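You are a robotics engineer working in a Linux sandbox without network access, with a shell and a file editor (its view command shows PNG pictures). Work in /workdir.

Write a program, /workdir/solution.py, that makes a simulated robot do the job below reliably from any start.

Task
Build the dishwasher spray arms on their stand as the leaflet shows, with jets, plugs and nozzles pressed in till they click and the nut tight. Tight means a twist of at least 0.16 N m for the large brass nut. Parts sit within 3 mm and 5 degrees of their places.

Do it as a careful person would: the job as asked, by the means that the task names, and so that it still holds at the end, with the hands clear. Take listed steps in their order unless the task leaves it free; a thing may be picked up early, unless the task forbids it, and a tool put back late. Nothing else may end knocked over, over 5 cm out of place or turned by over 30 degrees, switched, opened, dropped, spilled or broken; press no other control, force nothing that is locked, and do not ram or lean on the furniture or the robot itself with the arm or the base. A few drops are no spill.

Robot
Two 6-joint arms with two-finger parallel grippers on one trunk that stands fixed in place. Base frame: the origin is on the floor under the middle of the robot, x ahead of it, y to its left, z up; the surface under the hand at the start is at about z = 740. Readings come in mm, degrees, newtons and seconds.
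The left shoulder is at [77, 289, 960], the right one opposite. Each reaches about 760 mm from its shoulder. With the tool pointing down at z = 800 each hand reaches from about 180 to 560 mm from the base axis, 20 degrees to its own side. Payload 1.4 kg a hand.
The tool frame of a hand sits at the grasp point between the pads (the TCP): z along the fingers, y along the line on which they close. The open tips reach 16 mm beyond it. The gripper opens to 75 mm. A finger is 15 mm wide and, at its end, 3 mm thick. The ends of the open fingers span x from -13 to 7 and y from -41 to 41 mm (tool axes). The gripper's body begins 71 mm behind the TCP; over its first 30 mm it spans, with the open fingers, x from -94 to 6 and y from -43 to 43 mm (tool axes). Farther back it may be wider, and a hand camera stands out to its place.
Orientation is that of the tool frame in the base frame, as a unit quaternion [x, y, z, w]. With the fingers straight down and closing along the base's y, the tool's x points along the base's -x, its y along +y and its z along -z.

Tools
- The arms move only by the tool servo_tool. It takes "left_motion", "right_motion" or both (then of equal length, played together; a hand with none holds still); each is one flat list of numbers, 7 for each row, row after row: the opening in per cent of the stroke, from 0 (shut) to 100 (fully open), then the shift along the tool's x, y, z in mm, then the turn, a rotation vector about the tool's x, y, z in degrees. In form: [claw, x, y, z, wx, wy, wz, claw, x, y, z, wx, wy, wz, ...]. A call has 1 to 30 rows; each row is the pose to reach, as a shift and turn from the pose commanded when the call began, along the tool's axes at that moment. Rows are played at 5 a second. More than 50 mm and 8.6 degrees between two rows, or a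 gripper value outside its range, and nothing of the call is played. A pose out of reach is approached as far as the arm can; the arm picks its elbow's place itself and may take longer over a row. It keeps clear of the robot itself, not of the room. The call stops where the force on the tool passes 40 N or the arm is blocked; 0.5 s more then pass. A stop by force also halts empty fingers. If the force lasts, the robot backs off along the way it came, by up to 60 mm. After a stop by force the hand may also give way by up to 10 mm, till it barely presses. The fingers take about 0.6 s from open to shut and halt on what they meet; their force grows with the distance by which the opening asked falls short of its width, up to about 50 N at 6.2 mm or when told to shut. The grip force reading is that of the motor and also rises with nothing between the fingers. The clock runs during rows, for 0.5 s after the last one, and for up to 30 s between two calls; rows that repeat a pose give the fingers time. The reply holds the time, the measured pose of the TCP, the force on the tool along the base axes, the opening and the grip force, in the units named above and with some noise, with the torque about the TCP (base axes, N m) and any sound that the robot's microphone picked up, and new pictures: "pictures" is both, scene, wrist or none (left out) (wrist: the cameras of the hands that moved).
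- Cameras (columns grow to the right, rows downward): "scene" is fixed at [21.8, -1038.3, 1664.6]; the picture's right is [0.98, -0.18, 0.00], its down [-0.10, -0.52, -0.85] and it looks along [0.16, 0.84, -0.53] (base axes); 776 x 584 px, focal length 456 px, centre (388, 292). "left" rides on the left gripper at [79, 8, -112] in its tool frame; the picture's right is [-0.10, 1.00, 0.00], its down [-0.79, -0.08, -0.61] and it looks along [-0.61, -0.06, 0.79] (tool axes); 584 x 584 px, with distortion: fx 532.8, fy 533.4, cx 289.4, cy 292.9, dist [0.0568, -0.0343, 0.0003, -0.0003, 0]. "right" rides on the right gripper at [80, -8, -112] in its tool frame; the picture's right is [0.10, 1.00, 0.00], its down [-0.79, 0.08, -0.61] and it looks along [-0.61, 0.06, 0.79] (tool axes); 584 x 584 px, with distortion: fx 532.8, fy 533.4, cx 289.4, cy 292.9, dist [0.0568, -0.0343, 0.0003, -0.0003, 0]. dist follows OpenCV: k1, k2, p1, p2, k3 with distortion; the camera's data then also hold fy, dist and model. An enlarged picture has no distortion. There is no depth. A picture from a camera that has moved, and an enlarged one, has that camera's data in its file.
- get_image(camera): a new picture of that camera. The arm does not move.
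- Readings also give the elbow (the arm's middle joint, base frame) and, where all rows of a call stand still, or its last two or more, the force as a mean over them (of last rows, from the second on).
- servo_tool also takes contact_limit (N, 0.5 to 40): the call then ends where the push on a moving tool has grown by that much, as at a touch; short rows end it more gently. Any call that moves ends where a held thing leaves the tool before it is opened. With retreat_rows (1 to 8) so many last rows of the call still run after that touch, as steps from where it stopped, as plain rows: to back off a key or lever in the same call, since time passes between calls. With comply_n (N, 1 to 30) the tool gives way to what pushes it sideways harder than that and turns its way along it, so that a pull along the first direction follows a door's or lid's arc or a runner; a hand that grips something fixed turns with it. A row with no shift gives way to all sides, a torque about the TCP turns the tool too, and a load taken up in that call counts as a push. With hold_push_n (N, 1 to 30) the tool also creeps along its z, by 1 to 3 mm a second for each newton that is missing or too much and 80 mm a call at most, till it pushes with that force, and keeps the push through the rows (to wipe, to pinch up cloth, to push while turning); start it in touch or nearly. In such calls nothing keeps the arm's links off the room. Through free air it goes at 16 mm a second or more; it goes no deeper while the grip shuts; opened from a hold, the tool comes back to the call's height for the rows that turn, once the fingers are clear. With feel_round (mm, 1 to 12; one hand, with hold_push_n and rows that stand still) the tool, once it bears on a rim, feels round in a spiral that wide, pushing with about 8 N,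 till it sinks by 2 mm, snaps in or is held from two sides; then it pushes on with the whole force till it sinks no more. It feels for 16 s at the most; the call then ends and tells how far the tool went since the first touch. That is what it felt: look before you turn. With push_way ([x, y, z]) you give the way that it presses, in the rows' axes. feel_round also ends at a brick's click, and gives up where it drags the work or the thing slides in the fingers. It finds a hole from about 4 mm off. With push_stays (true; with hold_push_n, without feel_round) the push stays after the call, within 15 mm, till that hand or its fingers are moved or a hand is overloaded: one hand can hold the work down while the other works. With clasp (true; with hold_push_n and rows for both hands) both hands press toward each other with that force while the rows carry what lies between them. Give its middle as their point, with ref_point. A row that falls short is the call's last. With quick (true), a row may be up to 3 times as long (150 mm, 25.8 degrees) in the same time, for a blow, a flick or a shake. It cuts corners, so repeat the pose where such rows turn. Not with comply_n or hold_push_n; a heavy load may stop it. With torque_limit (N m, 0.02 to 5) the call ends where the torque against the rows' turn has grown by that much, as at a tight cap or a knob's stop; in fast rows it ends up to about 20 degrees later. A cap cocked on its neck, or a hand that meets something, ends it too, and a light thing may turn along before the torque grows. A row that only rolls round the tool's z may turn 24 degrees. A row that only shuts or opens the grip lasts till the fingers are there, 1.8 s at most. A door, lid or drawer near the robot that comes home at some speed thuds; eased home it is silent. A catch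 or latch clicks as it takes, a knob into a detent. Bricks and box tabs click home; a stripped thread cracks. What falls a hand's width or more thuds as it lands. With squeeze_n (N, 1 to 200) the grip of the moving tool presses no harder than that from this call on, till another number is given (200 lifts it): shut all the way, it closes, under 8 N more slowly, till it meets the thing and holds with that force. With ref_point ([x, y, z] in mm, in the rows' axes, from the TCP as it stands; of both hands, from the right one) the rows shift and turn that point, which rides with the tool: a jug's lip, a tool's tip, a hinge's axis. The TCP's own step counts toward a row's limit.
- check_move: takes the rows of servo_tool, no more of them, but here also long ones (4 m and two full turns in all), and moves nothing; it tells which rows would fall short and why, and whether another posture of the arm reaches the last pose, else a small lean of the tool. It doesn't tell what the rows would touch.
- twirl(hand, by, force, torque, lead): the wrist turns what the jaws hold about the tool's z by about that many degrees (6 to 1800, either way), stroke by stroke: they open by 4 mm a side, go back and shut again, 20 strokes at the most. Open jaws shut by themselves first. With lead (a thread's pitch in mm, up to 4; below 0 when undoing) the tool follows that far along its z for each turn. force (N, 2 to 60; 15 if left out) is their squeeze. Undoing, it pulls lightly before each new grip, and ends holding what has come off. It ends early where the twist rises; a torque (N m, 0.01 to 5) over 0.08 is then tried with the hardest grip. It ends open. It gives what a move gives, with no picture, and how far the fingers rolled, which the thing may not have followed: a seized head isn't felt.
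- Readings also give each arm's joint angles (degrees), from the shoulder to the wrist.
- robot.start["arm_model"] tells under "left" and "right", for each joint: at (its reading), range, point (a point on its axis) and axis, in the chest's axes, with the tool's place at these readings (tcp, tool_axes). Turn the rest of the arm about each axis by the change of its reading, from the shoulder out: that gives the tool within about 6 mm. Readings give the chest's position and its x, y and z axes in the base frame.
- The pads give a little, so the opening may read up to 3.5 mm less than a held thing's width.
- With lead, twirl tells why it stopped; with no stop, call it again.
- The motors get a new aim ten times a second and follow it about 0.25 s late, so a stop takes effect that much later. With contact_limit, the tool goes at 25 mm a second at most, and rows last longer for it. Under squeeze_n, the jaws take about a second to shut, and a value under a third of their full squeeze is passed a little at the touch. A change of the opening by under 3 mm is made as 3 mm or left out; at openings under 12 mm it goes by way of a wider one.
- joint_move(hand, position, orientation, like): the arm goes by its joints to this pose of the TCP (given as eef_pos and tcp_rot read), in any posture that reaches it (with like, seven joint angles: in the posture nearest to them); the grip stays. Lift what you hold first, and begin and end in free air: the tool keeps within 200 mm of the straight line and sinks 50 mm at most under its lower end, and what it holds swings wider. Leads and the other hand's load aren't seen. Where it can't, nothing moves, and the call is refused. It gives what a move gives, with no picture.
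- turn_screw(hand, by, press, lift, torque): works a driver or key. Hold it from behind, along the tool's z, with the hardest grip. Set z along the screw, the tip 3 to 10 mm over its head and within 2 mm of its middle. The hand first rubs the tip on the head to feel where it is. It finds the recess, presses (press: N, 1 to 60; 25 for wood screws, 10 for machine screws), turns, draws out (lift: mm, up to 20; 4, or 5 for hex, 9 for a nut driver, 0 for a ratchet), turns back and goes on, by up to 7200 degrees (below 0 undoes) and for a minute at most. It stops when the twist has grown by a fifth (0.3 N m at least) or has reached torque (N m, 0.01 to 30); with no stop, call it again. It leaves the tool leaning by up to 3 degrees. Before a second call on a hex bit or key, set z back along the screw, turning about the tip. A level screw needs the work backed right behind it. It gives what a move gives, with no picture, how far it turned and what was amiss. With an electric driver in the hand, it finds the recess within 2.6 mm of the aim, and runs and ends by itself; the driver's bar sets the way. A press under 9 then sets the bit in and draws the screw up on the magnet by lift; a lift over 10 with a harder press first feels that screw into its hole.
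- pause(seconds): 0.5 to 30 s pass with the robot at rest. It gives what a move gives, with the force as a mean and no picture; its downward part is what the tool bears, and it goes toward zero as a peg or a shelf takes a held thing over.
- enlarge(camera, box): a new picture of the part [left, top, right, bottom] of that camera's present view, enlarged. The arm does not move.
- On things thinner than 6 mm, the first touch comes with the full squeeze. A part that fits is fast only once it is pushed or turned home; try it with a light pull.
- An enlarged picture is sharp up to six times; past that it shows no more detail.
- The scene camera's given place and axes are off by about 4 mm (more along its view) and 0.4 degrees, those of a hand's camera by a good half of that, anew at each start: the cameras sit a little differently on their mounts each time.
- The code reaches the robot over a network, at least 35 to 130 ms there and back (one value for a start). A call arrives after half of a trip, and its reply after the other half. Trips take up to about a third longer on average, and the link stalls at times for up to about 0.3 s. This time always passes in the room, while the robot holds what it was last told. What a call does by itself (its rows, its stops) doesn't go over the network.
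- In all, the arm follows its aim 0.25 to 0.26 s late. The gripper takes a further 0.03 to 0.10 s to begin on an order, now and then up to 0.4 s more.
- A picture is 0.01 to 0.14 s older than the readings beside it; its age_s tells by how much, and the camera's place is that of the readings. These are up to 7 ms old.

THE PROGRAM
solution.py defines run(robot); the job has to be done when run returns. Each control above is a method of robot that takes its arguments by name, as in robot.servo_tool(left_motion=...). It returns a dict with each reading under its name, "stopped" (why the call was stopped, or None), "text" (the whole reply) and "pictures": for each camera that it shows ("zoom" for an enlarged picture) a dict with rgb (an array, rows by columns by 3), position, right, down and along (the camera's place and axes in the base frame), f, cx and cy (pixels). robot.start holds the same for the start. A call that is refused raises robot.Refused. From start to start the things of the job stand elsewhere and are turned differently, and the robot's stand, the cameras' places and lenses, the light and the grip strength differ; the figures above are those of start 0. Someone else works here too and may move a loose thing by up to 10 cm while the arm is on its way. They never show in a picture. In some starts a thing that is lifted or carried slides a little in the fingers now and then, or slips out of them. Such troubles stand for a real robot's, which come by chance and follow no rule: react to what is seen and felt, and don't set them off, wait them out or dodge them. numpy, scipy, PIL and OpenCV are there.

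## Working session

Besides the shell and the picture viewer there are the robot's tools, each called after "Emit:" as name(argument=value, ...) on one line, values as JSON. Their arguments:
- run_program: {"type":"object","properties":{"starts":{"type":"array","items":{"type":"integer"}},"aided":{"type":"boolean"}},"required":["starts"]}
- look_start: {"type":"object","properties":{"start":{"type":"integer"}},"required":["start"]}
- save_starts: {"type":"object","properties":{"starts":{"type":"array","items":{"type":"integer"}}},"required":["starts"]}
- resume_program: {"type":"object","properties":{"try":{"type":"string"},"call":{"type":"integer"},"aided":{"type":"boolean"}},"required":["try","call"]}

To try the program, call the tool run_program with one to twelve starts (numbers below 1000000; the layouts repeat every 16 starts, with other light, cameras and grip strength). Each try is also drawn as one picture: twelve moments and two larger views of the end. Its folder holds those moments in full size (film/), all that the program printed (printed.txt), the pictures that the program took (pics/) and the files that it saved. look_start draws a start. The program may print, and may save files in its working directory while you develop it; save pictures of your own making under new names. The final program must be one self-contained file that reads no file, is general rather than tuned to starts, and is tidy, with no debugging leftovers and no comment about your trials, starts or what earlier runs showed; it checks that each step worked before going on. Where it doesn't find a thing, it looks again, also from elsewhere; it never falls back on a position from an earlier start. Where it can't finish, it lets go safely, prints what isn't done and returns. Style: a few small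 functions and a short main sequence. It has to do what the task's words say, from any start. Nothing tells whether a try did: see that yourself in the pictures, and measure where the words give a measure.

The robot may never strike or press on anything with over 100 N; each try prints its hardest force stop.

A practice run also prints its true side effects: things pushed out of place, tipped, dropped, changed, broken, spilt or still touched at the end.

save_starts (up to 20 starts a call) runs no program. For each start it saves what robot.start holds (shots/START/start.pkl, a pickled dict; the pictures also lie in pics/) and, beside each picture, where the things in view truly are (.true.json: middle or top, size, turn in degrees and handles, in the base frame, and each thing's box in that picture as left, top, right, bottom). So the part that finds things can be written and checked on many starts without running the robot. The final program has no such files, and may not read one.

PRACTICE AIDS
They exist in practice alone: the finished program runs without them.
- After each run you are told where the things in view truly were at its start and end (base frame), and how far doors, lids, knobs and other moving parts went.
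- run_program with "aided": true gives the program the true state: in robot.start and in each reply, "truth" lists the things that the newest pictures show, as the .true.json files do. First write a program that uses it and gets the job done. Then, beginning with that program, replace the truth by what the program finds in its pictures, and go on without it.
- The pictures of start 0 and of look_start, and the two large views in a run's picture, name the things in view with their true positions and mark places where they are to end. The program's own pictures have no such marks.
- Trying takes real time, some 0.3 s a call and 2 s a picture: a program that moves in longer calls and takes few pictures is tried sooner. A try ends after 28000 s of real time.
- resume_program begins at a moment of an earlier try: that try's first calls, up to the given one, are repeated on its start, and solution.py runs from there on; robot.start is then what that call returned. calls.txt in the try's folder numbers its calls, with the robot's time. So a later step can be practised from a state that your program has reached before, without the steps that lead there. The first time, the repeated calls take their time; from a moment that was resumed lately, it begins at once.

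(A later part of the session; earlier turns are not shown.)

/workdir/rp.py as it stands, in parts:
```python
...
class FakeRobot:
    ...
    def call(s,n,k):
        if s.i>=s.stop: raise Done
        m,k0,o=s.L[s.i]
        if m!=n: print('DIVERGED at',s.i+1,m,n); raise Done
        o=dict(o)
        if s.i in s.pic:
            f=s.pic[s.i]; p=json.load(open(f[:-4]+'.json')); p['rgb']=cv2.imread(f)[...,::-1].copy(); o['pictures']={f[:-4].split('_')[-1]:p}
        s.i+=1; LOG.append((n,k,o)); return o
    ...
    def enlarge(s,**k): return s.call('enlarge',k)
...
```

```bash
cd /workdir; cat src/h_handle.py src/w_main.py src/x2.py src/z_dev.py
```

```text
# ---------------------------------------------------------------- taking things and laying them down

def refit(bench, hand, thing):
    """Measures a loose thing from close by, and forgets it if it is no longer there."""
    shape = thing.shape
    view = hand.close_up(carry(thing.T, block(1, 1, -1, 1) * min(shape.radius * 1.1 + 12, 60)))
    T, score = seek(view, shape, thing.T, 9, near(thing.T, (3, 3, 2), (3, 3, 3)))
    if score < 0.5 and shape.is_arm:     # one end may have come off its rest
        starts = [thing.T @ turn(1, pitch * DEG) for pitch in (-3, 0, 3)]
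        T, score = max((fit([view], shape, S, near(S, (4, 4, 3), (5, 5, 5)), (6, 4, 3, 2, 1, 0.6, 0.4)) for S in starts), key=best_fit)
    elif score < 0.5:
        again, sure = recognise(view, shape, thing.place)
        if sure > max(score, 0.42) and between(again[:3, 2], thing.T[:3, 2]) < 15 * DEG and norm(again[:3, 3] - thing.place) < 9:
            T, score = frame(again[:3, 3], again[:3, 2], thing.T[:3, 0]), sure
    note('refit', shape.name, T[:3, 3], T[:3, 3] - thing.place, rotvec(T @ inverse(thing.T)) / DEG, score); show(view, (shape, T), text='refit %.2f' % score)  #D
    if score < 0.4:
        bench.forget(thing)
        raise Trouble(f"the {shape.name} is not where it was")
    thing.T = T


def refit_load(hand, view=None):
    """Measures how the held thing sits in the fingers, and gives the picture with the thing masked."""
    load = hand.load
    if abs(hand.opening + 1.5 - width_held(load.shape, load.T)) > 4.5:
        raise Trouble(f"the {load.shape.name} is not held properly")
    view = view or hand.close_up(carry(hand.pose() @ load.T, block(1, 1, -1, 1) * min(load.shape.radius * 1.2 + 8, 45)))
    view.free[:] = 1
    start, spreads = view.tool @ load.T, ((2, 0.8, 2), (1, 4, 1), view.tool[:3, :3])
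    fits = [seek(view, load.shape, start, 5, near(start, *spreads))]
    for x, z, tilt in ((0, 0, 0), (0, 0, 15), (0, 0, -15), (0, 3, 0), (3, 0, 0), (-3, 0, 0), (0, 6, 0)):
        if fits[-1][1] < 0.55:
            T = view.tool @ pose(load.place + (x, 0, z)) @ turn(1, tilt * DEG) @ pose(axes=load.T[:3, :3])
            fits.append(fit([view], load.shape, T, near(T, *spreads), (2.5, 1.5, 1, 0.6, 0.4, 0.3)))
    T, score = max(fits, key=best_fit)
    note('load', load.shape.name, carry(inverse(view.tool), T[:3, 3]), carry(inverse(view.tool), T[:3, 3]) - load.place, rotvec(inverse(view.tool) @ T @ inverse(load.T)) / DEG, score, len(fits), hand.opening); view.load = (load.shape, T); _state['view'] = view  #D
    if score < 0.3:
        show(view, view.load, text='bad load %.2f' % score)  #D
        raise Trouble(f"the {load.shape.name} is not held properly")
    load.T = inverse(view.tool) @ T
    view.unmask(0.6)
    return view


def pick(bench, thing, grasp):
    hand = grasp.hand
    bench.travel(hand, hand.solve(up(thing.T @ inverse(grasp.held), 45)), grasp.gap)
    refit(bench, hand, thing)
    tool = thing.T @ inverse(grasp.held)
    hand.glide(up(tool, 16))
    hand.settle(up(tool, 16), PINCH, 1.4, UP, 3, tries=4)
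    hand.glide(up(tool, 1.5), pace=6)
    left = hand.settle(tool, PINCH, 0.8, tool[:3, 1], 2, tries=7)
    note('placed', hand.name, left, (hand.pose() - tool)[:3, 3])  #D
    if left > (2.2 if thing.shape in PUSH_FITS else 4):
        hand.slide(UP * 40)
        raise Trouble(f"the fingers do not get round the {thing.shape.name}")
    hand.grip(0, 200)
    note('gripped', hand.name, left, hand.opening, (hand.pose() - tool)[:3, 3])  #D
    bench.forget(thing)
    hand.load, hand.taken = Thing(thing.shape, squared(thing.shape, inverse(hand.pose()) @ thing.T)), (grasp, tool)
    if abs(hand.opening + 1.5 - width_held(thing.shape, grasp.held)) > 4:
        hand.load = None
        hand.grip(grasp.gap)
    hand.slide(UP * 40)
    if not hand.load:
        raise Trouble(f"the fingers missed the {thing.shape.name}")
    refit_load(hand)
    show(_state['view'], _state['view'].load, text='load')  #D


def release(hand, spare=10):
    """Opens the fingers and draws them back. Gives the thing as it was let go."""
    thing = hand.load
    gap, thing.T, hand.load = width_held(thing.shape, thing.T) + spare, hand.pose() @ thing.T, None
    hand.grip(gap)
    hand.withdraw()
    return thing


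def lay_down(bench, grasp, tool):
    """Lays the held thing down where the planned grasp would have put it, and finds it again."""
    hand, shape = grasp.hand, grasp.hand.load.shape
    planned = tool @ squared(shape, grasp.held)
    lowest = carry(planned, shape.cloud)[:, 2].min()
    tool = up(tool, max(lowest - carry(tool @ hand.load.T, shape.cloud)[:, 2].min(), -1))
    bench.travel(hand, hand.solve(up(tool, 40)))
    hand.glide(up(tool, 1), pace=7)
    hand.settle(tool, PINCH, 2.0, tries=2)
    thing = release(hand, grasp.gap - width_held(shape, grasp.held))
    if shape.is_arm:
        return bench.things.append(thing)
    bench.last_seen[shape] = thing.place
    bench.identify(hand, [shape], thing.place)
    bench.anchor()


def held_well(load, leans):
    """Whether a thing sits in the fingers about as it has to."""
    lean = np.arctan2(*-load.T[[0, 2], 2])
    slipped = load.shape in PUSH_FITS and norm(load.place - holding(load.shape, lean)[:3, 3]) > 4.5
    note('held', lean / DEG, load.place - holding(load.shape, lean)[:3, 3])  #D
    return min(leans) - 14 < lean / DEG < max(leans) + 14 and not slipped and not load.badly_held


def fetch(bench, shape, goal):
    """Gets a thing into a hand so that it can be brought to the goal. Gives the hand and its pose there."""
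    for _ in range(6):
        hand = bench.holder()
        things = [] if hand else bench.search(shape)
        planner = Planner(bench, shape, goal)
        if not planner.onward:
            raise Trouble(f"the place of the {shape.name} is out of reach")
        if hand:
            cost, tool = planner.setting(hand, hand.load.T)
            note('setting', hand.name, cost)  #D
            if cost < np.inf and held_well(hand.load, goal.leans):
                return hand, tool
            as_held = Grasp(0, hand, hand.load.T, width_held(shape, hand.load.T) + 8)
            _, grasp, tool = planner.detour(hand.load, [as_held]) if shape in PARTS else (0, None, None)
            if tool is None:
                grasp, tool = hand.taken
        else:
            grasp, thing = min(((planner.direct(thing), thing) for thing in things), key=lambda way: way[0].cost)
            tool, best = None, grasp.cost - 1.5
            note('direct', shape.name, thing.place, grasp.cost, grasp.hand and grasp.hand.name)  #D
            for other in sorted(things, key=lambda thing: norm(thing.place - goal.T[:3, 3])) * (shape in PARTS):
                if best > 3.5 + 6 * (tool is not None) and (way := planner.detour(other))[0] < best:
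                    (best, grasp, tool), thing = way, other
                    note('detour', thing.place, best, grasp.cost, grasp.hand.name, tool[:3, 3])  #D
            if grasp.hand is None:
                for other in bench.loose(shape, *PARTS):    # look again at it and at what is in the way
                    if norm(other.place - thing.place) < 70:
                        bench.forget(other)
                raise Trouble(f"no way was found to take the {shape.name}")
            pick(bench, thing, grasp)
        if tool is not None:
            lay_down(bench, grasp, tool)
    raise Trouble(f"the {shape.name} could not be turned the right way")


# ---------------------------------------------------------------- the job

def recover(bench):
    """After a step that went wrong: gets the hands clear and brings what is known up to date."""
    bench.active.shunned.append(bench.active.q)
    for hand in bench.hands:
        if hand.load and hand.opening < 4:
            bench.last_seen[hand.load.shape], hand.load = flat(hand.where(PINCH)) + UP * TABLE, None
        if bench.room(hand).clearance(hand.q) < 10:
            with contextlib.suppress(Trouble):
                hand.slide(UP * 35)
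    if bench.stand:
        with contextlib.suppress(Trouble):
            find_stand(bench)


def persist(bench, step, *arguments):
    """Does a step; tries it again, a few times, if it goes wrong. Tells whether it is done."""
    for attempt in range(6):
        try:
            if attempt:
                recover(bench)
            step(bench, *arguments)
            return True
        except (Trouble, bench.hands[0].robot.Refused, ValueError, cv2.error) as trouble:
            print(f"Trouble: {trouble}.")
            note('TROUBLE', trouble, '' if isinstance(trouble, Trouble) else __import__('traceback').format_exc()[-700:]); count_trouble()  #D
    return False


def clear_hands(bench):
    """Puts back what is still held, and takes the hands away."""
    if hand := bench.holder():
        lay_down(bench, *hand.taken)
    for hand in bench.hands:
        bench.park(hand)


STEPS = [("calibrating at the leaflet", find_leaflet), ("finding the parts", Bench.survey),
         ("drawing the stand within reach", draw_nearer),
         ("the lower ring", thread, RING), ("the wash arm", thread, WASH_ARM),
         *[(f"jet {n + 1}", press_in, JET) for n in range(6)], *[(f"plug {n + 1}", press_in, PLUG) for n in range(2)],
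         ("the spacer", thread, SPACER), ("the rinse arm", thread, RINSE_ARM),
         *[(f"nozzle {n + 1}", press_in, NOZZLE) for n in range(4)], ("lining up the arms", line_up),
         ("the upper ring", thread, RING), ("the nut", set_nut), ("tightening the nut", tighten),
         ("lining up the arms again", line_up)]


def run(robot):
    bench = Bench(robot)
    for index, (_, *step) in enumerate(STEPS):
        if not persist(bench, *step):
            print("Not done:", ", ".join(name for name, *_ in STEPS[index:]))
            break
    if not persist(bench, clear_hands):
        print("Not done: clearing the hands")
def run(robot):
    rb = Rec(robot, LIMIT)
    try:
        if RESUME:
            bench, first = restore(rb, RESUME)
            for hand in bench.hands:
                hand.take(rb.start)
        else:
            bench, first = Bench(rb), 0
        for index, (name, *step) in enumerate(STEPS):
            if index < first or index >= LAST or index in SKIP: continue
            note('=====', index, name, 'cpu', int(time.process_time()))
            if not persist(bench, *step):
                if step[0] not in (press_in, line_up): raise Trouble('gave up')
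                note('GIVEN UP', name); persist(bench, clear_hands)
            checkpoint((bench, index + 1), '%02d' % (index + 1))
        persist(bench, clear_hands); note('DONE')
    except (Exception, KeyboardInterrupt) as e:
        import traceback; note('FAILED', traceback.format_exc()[-900:])
    signal.alarm(0)
    pickle.dump([(n, {a: b for a, b in k.items()}, {a: b for a, b in o.items() if a != 'text'}) for n, k, o in LOG], open('log.pkl', 'wb'))
# ---------------------------------------------------------------- development only
import os, re, time, signal, pickle
np.set_printoptions(precision=2, suppress=True, linewidth=220)
LOG = []
_T0 = time.time()
_state = {}
def note(*a):
    with open('notes.txt', 'a') as f:
        print('[%d %.0fs]' % (len(LOG), time.time() - _T0), *[np.round(x, 2) if isinstance(x, (float, np.floating)) else x for x in a], file=f)
def startno():
    m = re.search(r'start(\d+)', os.getcwd()); return int(m.group(1)) if m else -1
class Rec:
    def __init__(s, robot, limit):
        s.r = robot; s.start = robot.start; s.Refused = robot.Refused
        def boom(*a): raise KeyboardInterrupt('watchdog')
        signal.signal(signal.SIGALRM, boom); signal.alarm(limit)
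    def __getattr__(s, n):
        def f(**k):
            o = getattr(s.r, n)(**k)
            LOG.append((n, k, {a: b for a, b in o.items() if a != 'pictures'}))
            if o.get('stopped'): note('STOP', o['stopped'])
            for line in o['text'].split('\n'):
                if n == 'servo_tool' and not re.match(r'stops so|time_s|left_|right_|chest|head pan|left joints|right joints', line): note('TEXT', line)
            return o
        return f
    def save(s):
        pickle.dump(LOG, open('log.pkl', 'wb'))
def keep(view, tag=''):
    os.makedirs('views', exist_ok=True)
    k = _state['n'] = _state.get('n', 0) + 1
    cv2.imwrite('views/%03d.png' % k, view.rgb[..., ::-1])
    pickle.dump(dict({a: b for a, b in view.__dict__.items() if a in ('opening', 'focal', 'centre', 'read', 'tool', 'camera', 'eye')}, tag=tag, name=view.hand.name, call=len(LOG)), open('views/%03d.pkl' % k, 'wb'))
    return view
def loadview(f):
    v = View.__new__(View); v.__dict__.update(pickle.load(open(f[:-4] + '.pkl', 'rb'))); v.rgb = cv2.imread(f[:-4] + '.png')[..., ::-1].copy()
    v.smooth = cv2.GaussianBlur(np.float32(v.rgb), (0, 0), 0.8)
    v.free = np.ones(v.rgb.shape[:2], np.uint8)
    for part, side in itertools.product((FINGER, FINGER_ROOT, PALM), (-1, 1)):
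        v.fill(v.free, carry(v.tool, (part + (0, v.opening / 2, 0)) * (1, side, 1)), 0)
    return v

def draw(v, shape, T, im=None, col=(255, 0, 255)):
    im = v.rgb.copy() if im is None else im
    p, n, k = edge_points(v, shape, T)
    for x in v.pixels(carry(T, p)):
        if abs(x).max() < 5000: cv2.circle(im, tuple(int(c * 8) for c in x), 10, col, -1, cv2.LINE_AA, 3)
    return im

def show(v, *pairs, text=''):
    im = v.rgb.copy()
    for sh, T in pairs: draw(v, sh, T, im)
    keep(v, [(sh.name, T) for sh, T in pairs])
    cv2.putText(im, '%d c%d %s' % (_state['n'], len(LOG) + _state.get('base', 0), text), (5, 22), 0, 0.7, (255, 0, 0), 2)
    cv2.imwrite('views/%03d.jpg' % _state['n'], im[..., ::-1])
def truth(key=''):
    for n, k, o in LOG[::-1]:
        if n in ('get_image', 'enlarge'):
            return [t for t in o.get('truth', []) if re.search(key, t['name']) and 'board' not in t['name'] and t['centre'][2] > 700]
def tr(key):
    note('TRUTH', *['%s %s y%d t%d;' % (t['name'].split()[-2][:4] + t['name'].split()[-1], [int(x) for x in t['centre']], t['yaw'], t['tilt']) for t in truth(key)])
class _P(pickle.Pickler):
    def persistent_id(s, o):
        if isinstance(o, Rec) or type(o).__name__ == 'FakeRobot': return 'robot'
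        if isinstance(o, Shape):
            for k, v in globals().items():
                if v is o: return k
        if isinstance(o, type) and globals().get(o.__name__) is o and o.__name__ != 'Rec': return o.__name__
def checkpoint(job, name):
    call = len(LOG) + _state.get('base', 0)
    with open('cp_%s.pkl' % name, 'wb') as f: _P(f).dump((job, call))
    note('CHECKPOINT', name, 'call', call)
def restore(robot, f):
    class U(pickle.Unpickler):
        def persistent_load(s, k): return robot if k == 'robot' else globals()[k]
    job, _state['base'] = U(open(f, 'rb')).load()
    return job
def count_trouble():
    _state['troubles'] = _state.get('troubles', 0) + 1
    if _state['troubles'] > TROUBLES: raise KeyboardInterrupt('too many troubles')
```

```bash
cd /workdir; for s in 69 72 74 78; do echo == $s; grep -n -B3 "do not get round" runs/042_start$s/notes.txt | grep -v TRUTH | cut -c1-200; done; echo; grep -h " placed " runs/042_start*/notes.txt | awk '{print $5}' | sort -n | tr '\n' ' '
```

```text
== 69
75-[123 399s] direct steel wash arm [334.35  -8.76 764.19] 0.18 right
76-[125 406s] refit steel wash arm [333.33  -9.87 765.96] [-1.02 -1.11  1.78] [-0.12  0.82  0.01] 0.67
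77-[138 417s] placed right 11.97 [ 5.17 -9.34 -6.79]
78:[139 419s] TROUBLE the fingers do not get round the steel wash arm 
--
132-[214 562s] detour [426.37 432.58 746.15] 1.52 0.79 left [330.84  25.74 773.26]
133-[216 567s] refit red plug [424.02 430.87 749.  ] [-2.35 -1.71  2.86] [ 0.64  0.04 -0.47] 0.78
134-[228 576s] placed left 4.22 [-3.68  0.56 -1.11]
135:[229 577s] TROUBLE the fingers do not get round the red plug 
--
151-[238 604s] detour [398.19 423.76 746.13] 1.6 0.87 left [330.84  25.74 773.25]
152-[240 607s] refit red plug [394.75 421.78 750.14] [-3.45 -1.98  4.01] [ 0.16  0.17 -0.75] 0.72
153-[250 614s] placed left 2.85 [-3.73  0.16 -0.97]
154:[251 616s] TROUBLE the fingers do not get round the red plug 
--
195-[320 719s] direct orange spacer [ 502.24 -427.24  755.18] 0.04 right
196-[324 727s] refit orange spacer [ 501.65 -428.42  753.7 ] [-0.59 -1.18 -1.49] [-0.4   0.02  0.74] 0.81
197-[337 735s] placed right 20.7 [15.79 -6.83 11.99]
198:[338 736s] TROUBLE the fingers do not get round the orange spacer 
--
202-[341 744s] direct orange spacer [ 501.65 -428.42  753.7 ] 0.07 right
203-[344 751s] refit orange spacer [ 501.84 -429.04  753.01] [ 0.19 -0.62 -0.69] [-1.22  0.85  2.08] 0.69
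204-[357 760s] placed right 9.08 [10.71 -2.71  7.41]
205:[358 761s] TROUBLE the fingers do not get round the orange spacer 
206:[358 761s] FAILED e(f"the fingers do not get round the {thing.shape.name}")
207:<run_path>.Trouble: the fingers do not get round the orange spacer
== 72
150-[216 573s] direct blue jet [623.34 409.77 755.23] 3.05 left
151-[219 580s] refit blue jet [621.8  410.26 753.01] [-1.54  0.49 -2.22] [ 0.02 -0.83 -0.52] 0.81
152-[232 592s] placed left 2.47 [1.6  2.49 2.22]
153:[233 593s] TROUBLE the fingers do not get round the blue jet 
== 74
79-[117 381s] detour [477.51 325.46 756.61] 3.18 2.21 left [360.34 201.93 774.1 ]
80-[120 387s] refit blue jet [478.35 325.78 757.11] [0.83 0.33 0.5 ] [-1.15  0.71  0.06] 0.76
81-[131 398s] placed left 4.21 [-1.52 -0.27  4.23]
82:[132 399s] TROUBLE the fingers do not get round the blue jet 
--
88-[134 404s] detour [478.35 325.78 757.11] 3.34 2.34 left [360.35 201.96 772.56]
89-[136 408s] refit blue jet [478.04 325.83 757.04] [-0.3   0.05 -0.07] [-0.21  0.36 -0.03] 0.71
90-[145 416s] placed left 8.84 [-1.85  0.79  8.63]
91:[146 418s] TROUBLE the fingers do not get round the blue jet 
--
97-[148 426s] detour [478.04 325.83 757.04] 3.73 2.59 left [359.82 198.97 772.67]
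98-[150 430s] refit blue jet [478.36 326.03 756.69] [ 0.31  0.2  -0.35] [ 0.12 -0.42  0.21] 0.79
99-[159 438s] placed left 3.89 [-1.52  0.01  4.2 ]
100:[160 440s] TROUBLE the fingers do not get round the blue jet 
--
166-[257 614s] detour [543.87 412.61 756.6 ] 1.41 0.41 left [359.82 201.03 771.22]
167-[259 621s] refit blue jet [545.16 412.86 755.51] [ 1.29  0.26 -1.09] [-2.01 -0.73  0.39] 0.64
168-[268 627s] placed left 2.57 [-2.12 -0.42 -1.41]
169:[269 628s] TROUBLE the fingers do not get round the blue jet 
== 78
149-[222 589s] detour [365.73 323.94 756.31] 2.65 1.55 left [337.53  81.29 771.95]
150-[226 600s] refit blue jet [366.23 322.55 759.37] [ 0.5  -1.39  3.06] [-1.25 -1.32 -0.07] 0.79
151-[235 608s] placed left 7.64 [-0.85 -0.67  7.55]
152:[236 610s] TROUBLE the fingers do not get round the blue jet 

0.03 0.11 0.13 0.16 0.17 0.17 0.19 0.19 0.2 0.22 0.26 0.26 0.27 0.28 0.28 0.29 0.3 0.32 0.34 0.34 0.34 0.36 0.36 0.37 0.37 0.37 0.38 0.38 0.41 0.42 0.42 0.43 0.44 0.44 0.45 0.45 0.45 0.46 0.46 0.46 0.46 0.47 0.47 0.48 0.48 0.49 0.49 0.49 0.5 0.5 0.51 0.51 0.51 0.51 0.52 0.52 0.52 0.54 0.55 0.56 0.56 0.56 0.57 0.57 0.57 0.57 0.58 0.59 0.59 0.59 0.59 0.6 0.61 0.61 0.62 0.62 0.64 0.64 0.65 0.66 0.67 0.67 0.67 0.67 0.68 0.68 0.68 0.68 0.68 0.69 0.71 0.71 0.72 0.73 0.73 0.73 0.73 0.74 0.74 0.74 0.74 0.74 0.74 0.74 0.75 0.76 0.76 0.77 0.77 0.78 0.79 0.79 0.8 0.8 0.8 0.81 0.83 0.84 1.11 1.19 1.34 1.35 1.48 1.58 1.59 1.65 2.13 2.47 2.57 2.85 3.89 4.21 4.22 7.64 8.84 9.08 11.97 20.7 
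```

```bash
cd /workdir; cat q27.py rp.py; cat src/g_plan.py
```

```text
exec(open('rp.py').read())
_play=Hand.play
def play(s,aims,**k):
    b=s.read.copy(); _play(s,aims,**k)
    if R.i>lo: print(R.i,'lead',(aims[-1]-b)/DEG,'moved',(s.read-b)/DEG,'lag',(s.aim-s.read)/DEG)
Hand.play=play
lo=int(sys.argv[3]); replay(sys.argv[1],int(sys.argv[2]),int(sys.argv[4])); h=B.hands[0]; print(h.band(h.q,np.ones(6))/DEG,h.band(h.q,-np.ones(6))/DEG,h.q/DEG)
exec(open('/workdir/dl.py').read())
import json
TROUBLES=99
class Done(BaseException): pass
class FakeRobot:
    def __init__(s,d):
        s.L=pickle.load(open(d+'/log.pkl','rb')); fs=sorted(glob.glob(d+'/pics/*.png'),key=lambda f:int(os.path.basename(f).split('_')[0]))[3:]
        s.pic=dict(zip([i for i,x in enumerate(s.L) if x[0] in('get_image','enlarge')],fs)); s.stop=len(s.L)
    def call(s,n,k):
        if s.i>=s.stop: raise Done
        m,k0,o=s.L[s.i]
        if m!=n: print('DIVERGED at',s.i+1,m,n); raise Done
        o=dict(o)
        if s.i in s.pic:
            f=s.pic[s.i]; p=json.load(open(f[:-4]+'.json')); p['rgb']=cv2.imread(f)[...,::-1].copy(); o['pictures']={f[:-4].split('_')[-1]:p}
        s.i+=1; LOG.append((n,k,o)); return o
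    def servo_tool(s,**k): return s.call('servo_tool',k)
    def get_image(s,**k): return s.call('get_image',k)
    def enlarge(s,**k): return s.call('enlarge',k)
def note(*a): print('[%d]'%R.i,*[np.round(x,2) if isinstance(x,(float,np.floating)) else x for x in a])
def show(*a,**k): pass
def keep(v,*a): return v
def replay(run,step,stop=None,cp=None):
    global R,B
    d=glob.glob('/workdir/runs/%s*'%run)[0]; R=FakeRobot(d)
    f=[f for f in sorted(glob.glob(d+'/cp_*.pkl')) if int(f[-6:-4])<=step][-1]
    B,_=restore(R,f); R.i=_state['base']; R.stop=stop or R.stop
    try: persist(B,*STEPS[step][1:])
    except Done: pass
    return B


# ---------------------------------------------------------------- choosing how to hold things

PINCH = np.array([2.0, 0.0, 11.5])      # where the fingertips hold small things
Goal = collections.namedtuple("Goal", "T leans azimuths heights")
Grasp = collections.namedtuple("Grasp", "cost hand held gap")


def holding(shape, lean):
    """A thing's pose in the tool's frame, when the fingers lean like this against its axis."""
    if shape in PUSH_FITS and abs(lean) < 65 * DEG:
        return inverse(placed(leaning(0, lean), np.array([-1.2, 0, 14.3]), UP * min(abs(lean) / (20 * DEG) - 1.95, 0.5)))
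    depth = PINCH if shape.top < 7.9 else np.array([0, 0, 6])
    return inverse(placed(leaning(0, lean), depth, UP * max(shape.top - 6, 0) / 2 * (abs(lean) < 40 * DEG)))


def squared(shape, held):
    """A pose in the tool's frame as the jaws leave it: in the middle, and square to the pads."""
    if abs(held[1, 2]) > 0.7:
        way = np.array([0, np.sign(held[1, 2]), 0])
        return frame(held[:3, 3] * (1, 0, 1) - way * (shape.top + shape.bottom) / 2, way, held[:3, 0])
    return frame(held[:3, 3] * (1, 0, 1), held[:3, 2] * (1, 0, 1), held[:3, 0])


def width_held(shape, held):
    return shape.top - shape.bottom if abs(held[1, 2]) > 0.7 else shape.width


def tool_poses(thing, lean, wide):
    """The tool poses that take a thing with this lean against its axis, or end to end if lean is None."""
    shape, T = thing.shape, thing.T
    if wide and abs(T[2, 2]) < 0.2:
        skewed = [Thing(shape, pose(thing.place) @ turn(2, skew * DEG) @ pose(axes=T[:3, :3])) for skew in (0, -20, 20)]
        return [tool for other in skewed for tool in tool_poses(other, lean, False)]
    if lean is None:
        middle = carry(T, UP * (shape.top + shape.bottom) / 2)
        return [placed(leaning(bearing(T[:3, 2]) + side * np.pi / 2, lean * DEG), PINCH, middle)
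                for side in (-1, 1) for lean in (0, 20, 38) if abs(T[2, 2]) < 0.2]
    if shape.is_arm:
        roll = np.arcsin(T[2, 1])
        turns = [turn(0, -roll * share) @ turn(2, spin) for spin in (0, np.pi) for share in ((0, 0.4) if abs(roll) > 0.15 else (1,))]
    elif abs(T[2, 2]) > 0.9:
        turns = [turn(2, spin * DEG) for spin in range(0, 360, 15)]
    else:
        turns = [turn(2, bearing(T[2, :3]) + spin * DEG) for spin in (0, 180, 14, -14, 166, 194)]
    poses = [T @ spin @ inverse(holding(shape, lean)) for spin in turns]
    return [tool for tool in poses if tool[2, 2] < -0.55]


class Planner:
    """Weighs the ways to take one thing and to bring it to its goal."""

    def __init__(self, bench, shape, goal):
        self.bench, self.shape, self.goal = bench, shape, goal
        self.onward = {(hand, lean): cost for hand in bench.hands for lean, extra in goal.leans.items()
                       if (cost := extra + self.setting(hand, holding(shape, lean * DEG))[0]) < np.inf}

    def setting(self, hand, held):
        """The best tool pose that holds the thing upright at the goal, after its cost."""
        room = Room(self.bench.things, hand, self.shape.width + (4 if self.shape in PUSH_FITS else 10))
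        if self.shape.is_arm:
            room.balls = np.vstack([room.balls, [ball for ball in held_balls(Thing(self.shape, held)) if norm(ball[:3]) > 50]])
        tools = [self.goal.T @ upright(held, 0, azimuth) for azimuth in self.goal.azimuths]
        return min(((room.cost(tool, self.goal.heights), tool) for tool in tools), key=cheapest)

    def grasps(self, thing, options, least=0.0):
        """For each (hand, lean) that can take the thing as it lies, the best grasp."""
        found, rooms = {}, {}
        for hand, lean in options:
            final = lean is not None and self.shape in PUSH_FITS and abs(lean) < 65
            for tool, (spare, extra) in itertools.product(tool_poses(thing, lean and lean * DEG, least < 0), ((11, 0), (5, 0.5))):
                gap = width_held(self.shape, inverse(tool) @ thing.T) + spare
                if hand.solve(tool, 3 * DEG) is None:
                    continue
                if (hand, gap) not in rooms:
                    rooms[hand, gap] = Room([other for other in self.bench.things if other is not self.subject], hand, gap)
                for rise in (0,) if final else (0, 1.5, 3):
                    cost = rooms[hand, gap].cost(up(tool, rise), least=least) + extra + 0.2 * rise + 2 * tool[2, 1] ** 2
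                    if cost < found.get((hand, lean), (np.inf,))[0]:
                        found[hand, lean] = Grasp(cost, hand, inverse(up(tool, rise)) @ thing.T, gap)
                    if cost < 2:
                        break
        return found

    def direct(self, thing, subject=None):
        """The best grasp that takes the thing straight to the goal; its cost is that of the whole way."""
        self.subject = subject or thing
        ways = [grasp._replace(cost=grasp.cost + self.onward[option]) for option, grasp in self.grasps(thing, self.onward).items()]
        return min(ways, key=cheapest, default=Grasp(np.inf, None, None, 0))

    def detour(self, thing, grasps=None):
        """The best way to lay the thing down elsewhere first: (cost, grasp, the tool's pose there)."""
        self.subject = thing
        options = list(itertools.product(self.bench.hands, [*range(-135, 136, 15), None]))
        grasps = grasps or (self.grasps(thing, options) or self.grasps(thing, options, -2.5)).values()
        others = [other for other in self.bench.things if other is not thing]
        spots, known, ways = clear_spots(self.bench, others), {}, [(np.inf, None, None)]
        for grasp in sorted(grasps, key=cheapest):
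            room, held = Room(others, grasp.hand, grasp.gap), squared(self.shape, grasp.held)
            tried = [way for way in ways[1:] if way[1].hand is grasp.hand]
            if len({id(way[1]) for way in tried}) >= 3 or grasp.cost > min(ways, key=cheapest)[0]:
                continue
            for (index, spot), azimuth in itertools.product(enumerate(spots), range(0, 360, 20)):
                tool, resting = laid_down(self.shape, held, spot, azimuth * DEG)
                cost = np.inf if tool is None else grasp.cost + room.cost(tool)
                if cost < np.inf:
                    key = index, round(bearing(resting[:3, 2]) / (10 * DEG)) * (resting[2, 2] < 0.5), round(resting[2, 2])
                    if key not in known:
                        known[key] = min(self.direct(Thing(self.shape, resting), thing).cost, 9 + abs(spot[1]) / 200)
                    ways.append((cost + known[key], grasp, tool))
        return min(ways, key=cheapest)


def upright(held, place, azimuth):
    """The tool pose that holds a thing upright at a place, with the fingers in the plane of this azimuth."""
    return pose(place) @ turn(2, azimuth - bearing(inverse(held)[:3, 1]) + np.pi / 2) @ inverse(held)


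def laid_down(shape, held, spot, azimuth):
    """The tool pose that lays a held part down on a spot, and the pose that the part comes to rest in."""
    slope = np.arctan2(*(leaning(0, 0) @ held)[[0, 2], 2])
    if abs(held[1, 2]) > 0.7:
        leans = [10 * DEG]
    elif shape in PUSH_FITS:
        leans = [slope - np.sign(slope) * tilt * DEG for tilt in (90, 105)]
    else:
        leans = [slope] + [half_turn(slope)] * (shape is not NUT) + [slope - np.sign(slope) * np.pi / 2] * int(held[2, 2] > 0)
    lean = next((lean for lean in leans if -33 * DEG < lean < 47 * DEG), min(leans, key=abs))
    if abs(lean) > 50 * DEG:
        return None, None
    axes = leaning(azimuth, lean)
    part = pose(spot, (axes @ held)[:3, :3])
    axis = part[:3, 2]
    resting = pose(spot) if abs(axis[2]) > 0.9 else frame(spot, flat(axis), UP)
    part, resting = (up(T, spot[2] - carry(T, shape.cloud)[:, 2].min()) for T in (part, resting))
    return up(part, 1.2) @ inverse(held), resting


def clear_spots(bench, things):
    """Some level places, well inside the table and apart from each other, where a part can be laid down."""
    corners = np.vstack([carry(thing.T, thing.shape.bodies[0]) for thing in bench.loose(STAND, JET_BOARD, NOZZLE_BOARD, REST)])
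    hull = cv2.convexHull(np.float32(corners[:, :2]))
    grid = np.array([(x, y, 0.0) for x in range(240, 700, 12) for y in range(-520, 560, 12)
                     if cv2.pointPolygonTest(hull, (x, y), True) > 24])
    grid[:, 2] = bench.floor(grid)
    room = np.zeros(len(grid))
    for radius in (20, 27, 35, 45):
        level = np.all([abs(bench.floor(grid + step) - grid[:, 2]) < 1 for step in circle(radius, 0, count=20)], axis=0)
        room += level * (room == (radius > 20) * room.max())
    for thing in things:
        if thing.shape in PARTS or thing.shape.is_arm or thing.shape is STAND:
            near = [norm((grid - point)[:, :2]) for point in carry(thing.T, thing.shape.cloud[::4])]
            line = carry(thing.T, np.outer(np.linspace(-1, 1, 21), (thing.shape.radius, 0, 0)))
            room[np.min(near + [norm((grid - point)[:, :2]) - 12 for point in line], axis=0) < 30] = 0
    spots = []
    for index in np.argsort(abs(grid[:, 1]) / 300 - room):
        if room[index] and all(norm(grid[index] - spot) > 75 for spot in spots):
            spots.append(grid[index])
    return spots[:14]
```

```bash
cd /workdir; sed -n 50,135p runs/042_start69/notes.txt | grep -v TRUTH | cut -c1-190; timeout 200 python q27.py 042_start69 13 322 338 2>&1 | cut -c1-220 | tail -30
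```

```text
[91 331s] load white ring [ 2.26  0.12 13.53] [-1.29  0.12  1.84] [ 0.23 -0.1   0.01] 0.48 8 34.6
[91 332s] setting right 0.11
[91 332s] held 45.21 [0.26 0.12 2.03]
[93 339s] load white ring [ 2.32  0.16 13.45] [ 0.06  0.04 -0.09] [-0.15 -0.05 -0.16] 0.73 1 34.6
[93 340s] spindle [489.8    2.26 739.43] [-0.63  0.6  -1.15] 0.75 load [  3.33 -34.34 153.75] [0.53 0.54]
[96 345s] entered [1.52 0.54 2.82] [0.9, -0.6, 3.6]
[97 348s] down [ 0.31  0.09 47.26] [1.0, 0.8, 2.7]
[100 351s] seated [-2.1  -0.69 -0.91] [-0.01 -0.01  1.  ] 0.47
[100 351s] CHECKPOINT 04 call 100
[100 351s] ===== 4 the wash arm cpu 47
[100 352s] direct steel wash arm [337.8  -12.01 768.05] 0.05 left
[103 362s] refit steel wash arm [336.52 -12.45 768.  ] [-1.28 -0.44 -0.05] [0.19 0.54 0.17] 0.62
[110 369s] placed left 0.64 [-0.42  0.45  0.08]
[111 371s] gripped left 0.64 39.7 [-0.44  0.42  0.09]
[112 373s] TROUBLE the steel wash arm is not held properly 
[113 374s] STOP stopped in row 1 (left hand): the held thing left the tool; the commanded pose is now the measured one
[113 374s] TEXT stopped in row 1 (left hand): the held thing left the tool; the commanded pose is now the measured one
[113 375s] setting left 0.04
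[113 375s] held 34.09 [-0.41  0.    0.31]
[115 379s] TROUBLE the steel wash arm is not held properly 
[117 383s] find stand 0.62
[120 391s] locate steel wash arm [543.71 -93.56 765.44] 0.13
[123 399s] identify white ring [412.66 221.08 749.78] [0.04 0.18 0.98] 0.2
[123 399s] locate steel wash arm [334.35  -8.76 764.19] 0.54
[123 399s] direct steel wash arm [334.35  -8.76 764.19] 0.18 right
[125 406s] refit steel wash arm [333.33  -9.87 765.96] [-1.02 -1.11  1.78] [-0.12  0.82  0.01] 0.67
[138 417s] placed right 11.97 [ 5.17 -9.34 -6.79]
[139 419s] TROUBLE the fingers do not get round the steel wash arm 
[143 428s] find stand 0.6
[143 428s] direct steel wash arm [333.33  -9.87 765.96] 1.05 left
[145 434s] refit steel wash arm [335.76 -11.33 767.98] [ 2.43 -1.46  2.02] [0.27 1.04 0.89] 0.69
[151 440s] placed left 0.57 [-0.43  0.44 -0.  ]
[152 441s] gripped left 0.57 39.5 [-0.45  0.25  0.15]
[154 444s] load steel wash arm [-0.46 -0.08  5.87] [-0.31 -0.08 -0.42] [ 0.05 -0.02 -0.04] 0.81 1 39.5
[154 445s] setting left 0.07
[154 445s] held 44.45 [-0.46 -0.08 -0.13]
[156 450s] load steel wash arm [-0.48 -0.05  5.92] [-0.02  0.03  0.05] [ 0.1  0.  -0.1] 0.82 1 39.5
[156 450s] spindle [490.04   1.59 741.58] [-1.19  0.54  1.  ] 0.79 load [-23.91 -25.8  158.53] [ 0.5  -0.18]
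[161 457s] entered [ 0.5  -1.68  5.77] [0.2, -0.3, 1.4]
[162 461s] STOP stopped in row 13 (left hand): the force on the tool passed its limit at 40 N (the readings are from after the stop); the commanded pose is now the measured one
[162 461s] TEXT stopped in row 13 (left hand): the force on the tool passed its limit at 40 N (the readings are from after the stop); the commanded pose is now the measured one
[162 461s] down [  3.22  -3.34 130.2 ] [-3.5, 2.0, -1.2]
[165 465s] seated [ 0.85 -1.2  -2.74] [-0.03  0.02  1.  ] 0.51
[165 465s] CHECKPOINT 05 call 165
[165 465s] ===== 11 plug 1 cpu 57
[165 465s] holes [7.  0.3]
[165 465s] direct red plug [515.28 288.96 761.8 ] 0.63 left
[167 470s] refit red plug [512.39 286.18 763.53] [-2.89 -2.77  1.73] [ 0.39  0.06 -0.19] 0.78
[179 481s] placed left 1.59 [-2.83  1.02  0.97]
[180 483s] gripped left 1.59 20.0 [-2.83  1.26  1.15]
[182 487s] load red plug [-2.71 -0.09 14.48] [-0.32 -0.09  0.4 ] [-0.64  0.83 -0.74] 0.74 1 20.0
[182 487s] setting left 0.15
[182 487s] held -22.29 [-1.82 -0.09  0.95]
[184 492s] load red plug [-2.62 -0.12 14.34] [ 0.08 -0.03 -0.14] [ 0.52 -0.05 -0.09] 0.72 1 20.0
[184 493s] measure [-1.53 -6.17  7.54] [3.31 0.12] [-1.52  0.78  1.96] 141.5 1 0.77
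[184 493s] landing 6.99 8.11
[189 498s] load red plug [-2.64 -0.14 14.37] [-0.01 -0.02  0.03] [ 0.19  0.04 -0.09] 0.7 1 20.0
[189 498s] measure [-1.08  0.72  3.05] [ 2.28 -2.13] [-1.17  0.51  1.96] 141.4 1 0.76
[189 498s] landing 0.65 3.56
[194 503s] load red plug [-2.62 -0.14 14.37] [0.02 0.   0.  ] [ 0.12  0.   -0.22] 0.71 1 20.0
[194 503s] measure [-1.74 -0.02  3.58] [ 2.07 -1.96] [-1.07  0.71  1.95] 141.6 1 0.74
[194 503s] landing 0.32 3.94
[198 512s] descended [  0.04  -0.45 -10.61] [-4.3, 4.4, 1.8]
[199 513s] load red plug [-2.63 -0.19 14.22] [-0.01 -0.05 -0.15] [ 0.61 -0.65  0.06] 0.69 1 20.0
[199 514s] miss [ 0.32 -0.09 -5.76] [ 2.63 -5.6 ] [ 0.17 -0.68 -4.71] 0.79
[200 517s] push 7 [-1.9   0.58 -8.67] [-0.2, -0.3, 8.5] 20.0
[201 520s] TEXT heard: snap
[201 520s] push 13 [ -1.99   1.55 -11.25] [-2.1, 1.8, 17.6] 20.0
[204 527s] CHECKPOINT 12 call 204
[204 527s] ===== 12 plug 2 cpu 60
[204 527s] holes [2.93] 135 [0.26]
[204 527s] swing 141.58 276.58
[210 548s] angle steel wash arm -109.25 [-0.11 -0.63 -0.34] 0.8
[210 548s] colours [0.91] [0.]
[210 548s] swing -109.25 276.58
[214 560s] angle steel wash arm -80.78 [-0.57  1.47 -0.54] 0.75
[214 560s] colours [0.04] [0.]
[214 560s] swing -80.78 276.58
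[214 560s] holes [0.25]
[214 561s] direct red plug [426.37 432.58 746.15] inf None
[214 562s] detour [426.37 432.58 746.15] 1.52 0.79 left [330.84  25.74 773.26]
[216 567s] refit red plug [424.02 430.87 749.  ] [-2.35 -1.71  2.86] [ 0.64  0.04 -0.47] 0.78
[228 576s] placed left 4.22 [-3.68  0.56 -1.11]
[229 577s] TROUBLE the fingers do not get round the red plug 
    bench.travel(hand, hand.solve(up(thing.T @ inverse(grasp.held), 45)), grasp.gap)
    ~~~~~~~~~~~~^^^^^^^^^^^^^^^^^^^^^^^^^^^^^^^^^^^^^^^^^^^^^^^^^^^^^^^^^^^^^^^^^^^^
  File "/workdir/src/f_bench.py", line 53, in travel
    self.park(self.hands[hand.side > 0])
    ~~~~~~~~~^^^^^^^^^^^^^^^^^^^^^^^^^^^
  File "/workdir/src/f_bench.py", line 47, in park
    hand.follow(self.room(hand).route(hand.q, q))
    ~~~~~~~~~~~^^^^^^^^^^^^^^^^^^^^^^^^^^^^^^^^^^
  File "/workdir/src/a_core.py", line 278, in follow
    self.play(aims + aims[-1:], **limits)
    ~~~~~~~~~^^^^^^^^^^^^^^^^^^^^^^^^^^^^
  File "/workdir/q27.py", line 4, in play
    b=s.read.copy(); _play(s,aims,**k)
                     ~~~~~^^^^^^^^^^^^
  File "/workdir/src/a_core.py", line 260, in play
    if "out of reach" in self.reply["text"]:
                         ~~~~~~~~~~^^^^^^^^
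KeyError: 'text'

During handling of the above exception, another exception occurred:

Traceback (most recent call last):
  File "/workdir/q27.py", line 7, in <module>
    lo=int(sys.argv[3]); replay(sys.argv[1],int(sys.argv[2]),int(sys.argv[4])); h=B.hands[0]; print(h.band(h.q,np.ones(6))/DEG,h.band(h.q,-np.ones(6))/DEG,h.q/DEG)
                         ~~~~~~^^^^^^^^^^^^^^^^^^^^^^^^^^^^^^^^^^^^^^^^^^^^^^^
  File "<string>", line 28, in replay
  File "/workdir/src/w_main.py", line 27, in persist
    except (Trouble, bench.hands[0].robot.Refused, ValueError, cv2.error) as trouble:
                     ^^^^^^^^^^^^^^^^^^^^^^^^^^^^
AttributeError: 'FakeRobot' object has no attribute 'Refused'
```

```bash
cd /workdir; python - <<'E'
s=open('rp.py').read()
s=s.replace("o=dict(o)\n","o=dict(o,text='')\n").replace("class FakeRobot:\n","class FakeRobot:\n    class Refused(Exception): pass\n")
s=s.replace("    def enlarge(s,**k)","    def joint_move(s,**k): return s.call('joint_move',k)\n    def enlarge(s,**k)")
open('rp.py','w').write(s)
E
timeout 200 python q27.py 042_start69 13 322 338 2>&1 | cut -c1-220 | tail -24; timeout 200 python q27.py 042_start69 12 215 229 2>&1 | cut -c1-220 | tail -18
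```

```text
[320] direct orange spacer [ 502.24 -427.24  755.18] 0.04 right
323 lead [ 32.21  47.44 -13.95 -57.49 -13.53  19.68] moved [ 31.29  47.58 -16.27 -55.53 -12.79  17.3 ] lag [ 0.92 -0.14  2.31 -1.96 -0.74  2.38]
[324] refit orange spacer [ 501.65 -428.42  753.7 ] [-0.59 -1.18 -1.49] [-0.4   0.02  0.74] 0.81
325 lead [ 0.8   4.09  5.84 -8.17  0.5   1.42] moved [-0.03  3.99  2.4  -7.01  0.11 -0.08] lag [ 0.83  0.1   3.44 -1.16  0.38  1.5 ]
326 lead [ 0.15 -2.52  3.02 -0.6   2.16  1.15] moved [-0.31 -0.08 -0.03 -0.12  1.1   0.  ] lag [ 0.47 -2.43  3.05 -0.48  1.06  1.15]
327 lead [ 0.15 -3.59  4.45 -0.48  1.52  1.5 ] moved [-0.   -0.28  0.8  -0.    0.6  -0.  ] lag [ 0.16 -3.31  3.65 -0.47  0.92  1.5 ]
328 lead [ 0.15 -3.88  3.62 -0.47  0.42  1.82] moved [ 0.03 -0.74  0.24 -0.09 -0.09  0.  ] lag [ 0.12 -3.14  3.38 -0.39  0.51  1.82]
329 lead [ 0.12 -3.17  3.46 -0.39  0.42  2.1 ] moved [-0.05 -0.03  0.01  0.01  0.08  0.09] lag [ 0.17 -3.13  3.45 -0.4   0.34  2.  ]
330 lead [ 1.16  3.48  2.78 -3.51 -2.37  1.41] moved [ 0.3   3.18 -0.55 -2.06 -1.6  -0.1 ] lag [ 0.85  0.31  3.33 -1.45 -0.76  1.51]
331 lead [ 0.92  0.31  0.33  4.01 -1.28  1.62] moved [ 0.06  0.23 -1.53  1.67 -0.77  0.01] lag [ 0.86  0.08  1.86  2.34 -0.5   1.62]
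332 lead [0.15 0.08 0.33 5.9  2.58 2.51] moved [-0.29  0.07 -2.18  4.32  1.07  0.09] lag [0.44 0.01 2.51 1.58 1.51 2.42]
333 lead [ 1.13  0.01  2.92 -2.07 -1.58  2.74] moved [ 0.26 -0.04  0.07 -0.01 -0.58  0.41] lag [ 0.87  0.05  2.85 -2.06 -1.    2.34]
334 lead [ 1.43  0.05  4.17 -2.93 -1.37  2.35] moved [ 0.47  0.05  0.05 -1.14 -0.8   0.1 ] lag [ 0.95  0.    4.11 -1.78 -0.57  2.25]
335 lead [ 1.11  0.    4.13 -0.6  -0.38  2.25] moved [ 0.04 -0.02  0.24 -0.07 -0.19  0.  ] lag [ 1.07  0.02  3.89 -0.53 -0.19  2.25]
336 lead [ 1.12  0.02  3.94 -0.53 -0.19  2.37] moved [ 0.06  0.01  0.04  0.03 -0.02 -0.01] lag [ 1.06  0.02  3.9  -0.55 -0.18  2.37]
337 lead [ 1.06  0.02  3.89 -0.55 -0.18  2.42] moved [ 0.01  0.05  0.06 -0.04  0.01  0.01] lag [ 1.05 -0.03  3.84 -0.51 -0.19  2.41]
[337] placed right 20.7 [15.79 -6.83 11.99]
338 lead [-0.   -7.03 -2.91  8.46  0.   -0.  ] moved [-0.26 -3.8  -4.37  6.44  0.   -0.5 ] lag [ 0.26 -3.23  1.46  2.02 -0.    0.5 ]
Trouble: the fingers do not get round the orange spacer.
[338] TROUBLE the fingers do not get round the orange spacer 
[0.49 0.66 0.97 1.03 0.96 0.7 ] [-0.49 -1.28 -0.88 -1.44 -1.03 -0.91] [ 44.05 -14.22  31.96  61.76   0.86  -0.99]
[216] refit red plug [424.02 430.87 749.  ] [-2.35 -1.71  2.86] [ 0.64  0.04 -0.47] 0.78
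217 lead [-0.23  5.34  2.65 -8.09 -1.29  0.85] moved [-0.17  4.71  1.27 -5.81 -0.09  0.71] lag [-0.06  0.63  1.38 -2.29 -1.2   0.14]
218 lead [-0.06 -1.65  0.37 -0.46 -1.33  0.14] moved [-0.03 -0.03  0.45 -0.83  0.    0.  ] lag [-0.02 -1.62 -0.08  0.37 -1.33  0.13]
219 lead [-0.02 -2.24 -0.08  0.37 -1.75 -0.99] moved [ 0.02 -0.08  0.02 -0.09 -0.11 -0.1 ] lag [-0.05 -2.16 -0.1   0.45 -1.64 -0.89]
220 lead [-0.05 -2.68 -0.1   0.37 -1.97 -1.18] moved [-0.05 -0.46 -0.05 -0.03 -0.61  0.  ] lag [-0.   -2.22 -0.05  0.4  -1.36 -1.18]
221 lead [-0.23  4.38  0.17 -4.68  1.49 -1.28] moved [ 0.01  3.3  -0.08 -2.09  0.9  -0.4 ] lag [-0.24  1.07  0.25 -2.58  0.58 -0.88]
222 lead [-1.3   0.44  0.25 -1.65  2.07 -0.93] moved [-0.25 -0.    0.03 -0.08  0.62 -0.1 ] lag [-1.05  0.45  0.22 -1.56  1.45 -0.83]
223 lead [-1.71  0.44  0.22 -2.22  2.32 -1.04] moved [-0.23 -0.05  0.    0.    0.58 -0.41] lag [-1.48  0.49  0.22 -2.22  1.74 -0.64]
224 lead [-1.49  0.44  0.22 -2.78  2.08  0.81] moved [-0.03 -0.03  0.    0.    0.1   0.1 ] lag [-1.46  0.47  0.21 -2.78  1.98  0.71]
225 lead [-1.46  0.44  0.21 -2.78  1.98  0.89] moved [-0.09 -0.03  0.02  0.01  0.2   0.1 ] lag [-1.37  0.48  0.2  -2.79  1.79  0.79]
226 lead [-1.3   0.44  0.2  -2.75  0.37  1.03] moved [ 0.    0.01 -0.01 -0.   -0.2   0.  ] lag [-1.3   0.43  0.21 -2.74  0.56  1.03]
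227 lead [-1.27  0.43  0.21 -2.73  0.37  1.33] moved [-0.02 -0.03  0.02  0.01 -0.02  0.19] lag [-1.25  0.46  0.18 -2.74  0.38  1.13]
228 lead [-1.25  0.44  0.18 -2.73  0.37  1.28] moved [-0.03  0.   -0.01 -0.    0.03  0.11] lag [-1.22  0.44  0.19 -2.73  0.34  1.17]
[228] placed left 4.22 [-3.68  0.56 -1.11]
229 lead [-0.   -9.9  -1.72 10.3  -0.   -0.  ] moved [-0.06 -7.92 -0.95  9.47  0.09 -0.2 ] lag [ 0.06 -1.98 -0.78  0.83 -0.09  0.2 ]
Trouble: the fingers do not get round the red plug.
[229] TROUBLE the fingers do not get round the red plug 
[0.47 1.11 0.93 0.92 0.92 0.69] [-0.45 -1.44 -1.02 -1.15 -1.08 -0.8 ] [ 26.46  24.12  44.22 -14.95 -21.66  27.  ]
```

```bash
cd /workdir; cat vs.py; python vs.py 042_start74 115 180 4 380; sed -n 76,125p runs/042_start74/notes.txt | grep -v TRUTH | cut -c1-170
```

```text
import sys,glob,pickle,cv2,numpy as np
# vs.py RUN from_call to_call cols size : annotated views by call number
d=sorted(glob.glob('/workdir/runs/%s*'%sys.argv[1]))[0]; a,b,c,s=map(int,sys.argv[2:6])
fs=[f for f in sorted(glob.glob(d+'/views/*.jpg')) if a<=pickle.load(open(f[:-4]+'.pkl','rb'))['call']<=b]
if len(sys.argv)>6: fs=[fs[int(i)] for i in sys.argv[6:]]
ims=[cv2.resize(cv2.imread(f),(s,s),interpolation=cv2.INTER_AREA) for f in fs]
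while len(ims)%c: ims.append(ims[0]*0)
cv2.imwrite('/workdir/v/m.png',np.vstack([np.hstack(ims[i:i+c]) for i in range(0,len(ims),c)]))
[117 379s] ===== 5 jet 1 cpu 52
[117 379s] holes [7.   0.38 7.   0.32 7.   0.31]
[117 379s] direct blue jet [359.03 478.89 747.99] inf None
[117 381s] detour [477.51 325.46 756.61] 3.18 2.21 left [360.34 201.93 774.1 ]
[120 387s] refit blue jet [478.35 325.78 757.11] [0.83 0.33 0.5 ] [-1.15  0.71  0.06] 0.76
[131 398s] placed left 4.21 [-1.52 -0.27  4.23]
[132 399s] TROUBLE the fingers do not get round the blue jet 
[134 402s] find stand 0.53
[134 403s] angle steel wash arm 140.22 [-1.98  0.94  0.25] 0.82
[134 403s] colours [] []
[134 403s] holes [7.   0.38 7.   0.32 7.   0.31]
[134 403s] direct blue jet [359.03 478.89 747.99] inf None
[134 404s] detour [478.35 325.78 757.11] 3.34 2.34 left [360.35 201.96 772.56]
[136 408s] refit blue jet [478.04 325.83 757.04] [-0.3   0.05 -0.07] [-0.21  0.36 -0.03] 0.71
[145 416s] placed left 8.84 [-1.85  0.79  8.63]
[146 418s] TROUBLE the fingers do not get round the blue jet 
[148 422s] find stand 0.53
[148 423s] angle steel wash arm 140.22 [-1.66  0.96  0.15] 0.82
[148 423s] colours [] []
[148 423s] holes [7.   0.38 7.   0.32 7.   0.31]
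[148 423s] direct blue jet [359.03 478.89 747.99] inf None
[148 426s] detour [478.04 325.83 757.04] 3.73 2.59 left [359.82 198.97 772.67]
[150 430s] refit blue jet [478.36 326.03 756.69] [ 0.31  0.2  -0.35] [ 0.12 -0.42  0.21] 0.79
[159 438s] placed left 3.89 [-1.52  0.01  4.2 ]
[160 440s] TROUBLE the fingers do not get round the blue jet 
[162 444s] find stand 0.51
[162 445s] angle steel wash arm 140.19 [-1.9   0.93  0.24] 0.81
[162 445s] colours [] []
[162 445s] holes [7.   0.38 7.   0.32 7.   0.31]
[162 445s] direct blue jet [359.03 478.89 747.99] inf None
[162 446s] detour [478.36 326.03 756.69] 3.78 2.67 left [359.82 198.97 774.14]
[164 451s] refit blue jet [478.32 325.96 756.66] [-0.04 -0.07 -0.03] [ 0.04  0.17 -0.2 ] 0.8
[173 461s] placed left 1.34 [ 1.32 -0.57  0.09]
[174 464s] gripped left 1.34 14.4 [ 1.24 -0.6   0.06]
[176 468s] load blue jet [ 4.38 -0.03 14.  ] [ 0.41 -0.03  0.17] [-0.27 -0.17 -0.35] 0.67 1 14.4
[183 481s] identify blue jet [355.46 199.4  758.73] [ 0.16  0.99 -0.01] 0.67
[183 482s] direct blue jet [355.51 199.61 758.43] 0.91 left
[186 488s] refit blue jet [356.83 199.96 758.82] [1.32 0.35 0.39] [-0.07  0.21 -0.23] 0.81
[192 493s] placed left 0.44 [-1.45  0.04 -0.01]
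[193 494s] gripped left 0.44 14.2 [-1.72 -0.01  0.03]
[195 498s] load blue jet [-1.58 -0.04 13.72] [-0.34 -0.04 -0.63] [-0.13  0.65 -0.33] 0.73 1 14.2
[195 498s] setting left 0.35
[195 498s] held -45.42 [-0.15 -0.04 -0.81]
[197 505s] load blue jet [-1.84 -0.08 14.06] [-0.26 -0.04  0.34] [ 0.07 -0.18  0.03] 0.8 1 14.2
[197 505s] measure [-4.35 -4.95 13.96] [ 4.42 -0.25] [-3.98  0.34  1.45] 140.1 1 0.81
[197 505s] landing 5.62 14.55
[199 508s] load blue jet [-1.75 -0.05 14.  ] [ 0.09  0.03 -0.06] [-0.11  0.42 -0.11] 0.8 1 14.2
[199 508s] measure [-2.55  0.01  6.39] [4.86 0.21] [-4.14  0.41  1.47] 140.1 1 0.66
[199 508s] landing 0.39 7.11
[202 514s] descended [-0.2  -0.22 -6.91] [-3.6, 4.7, 3.0]
```

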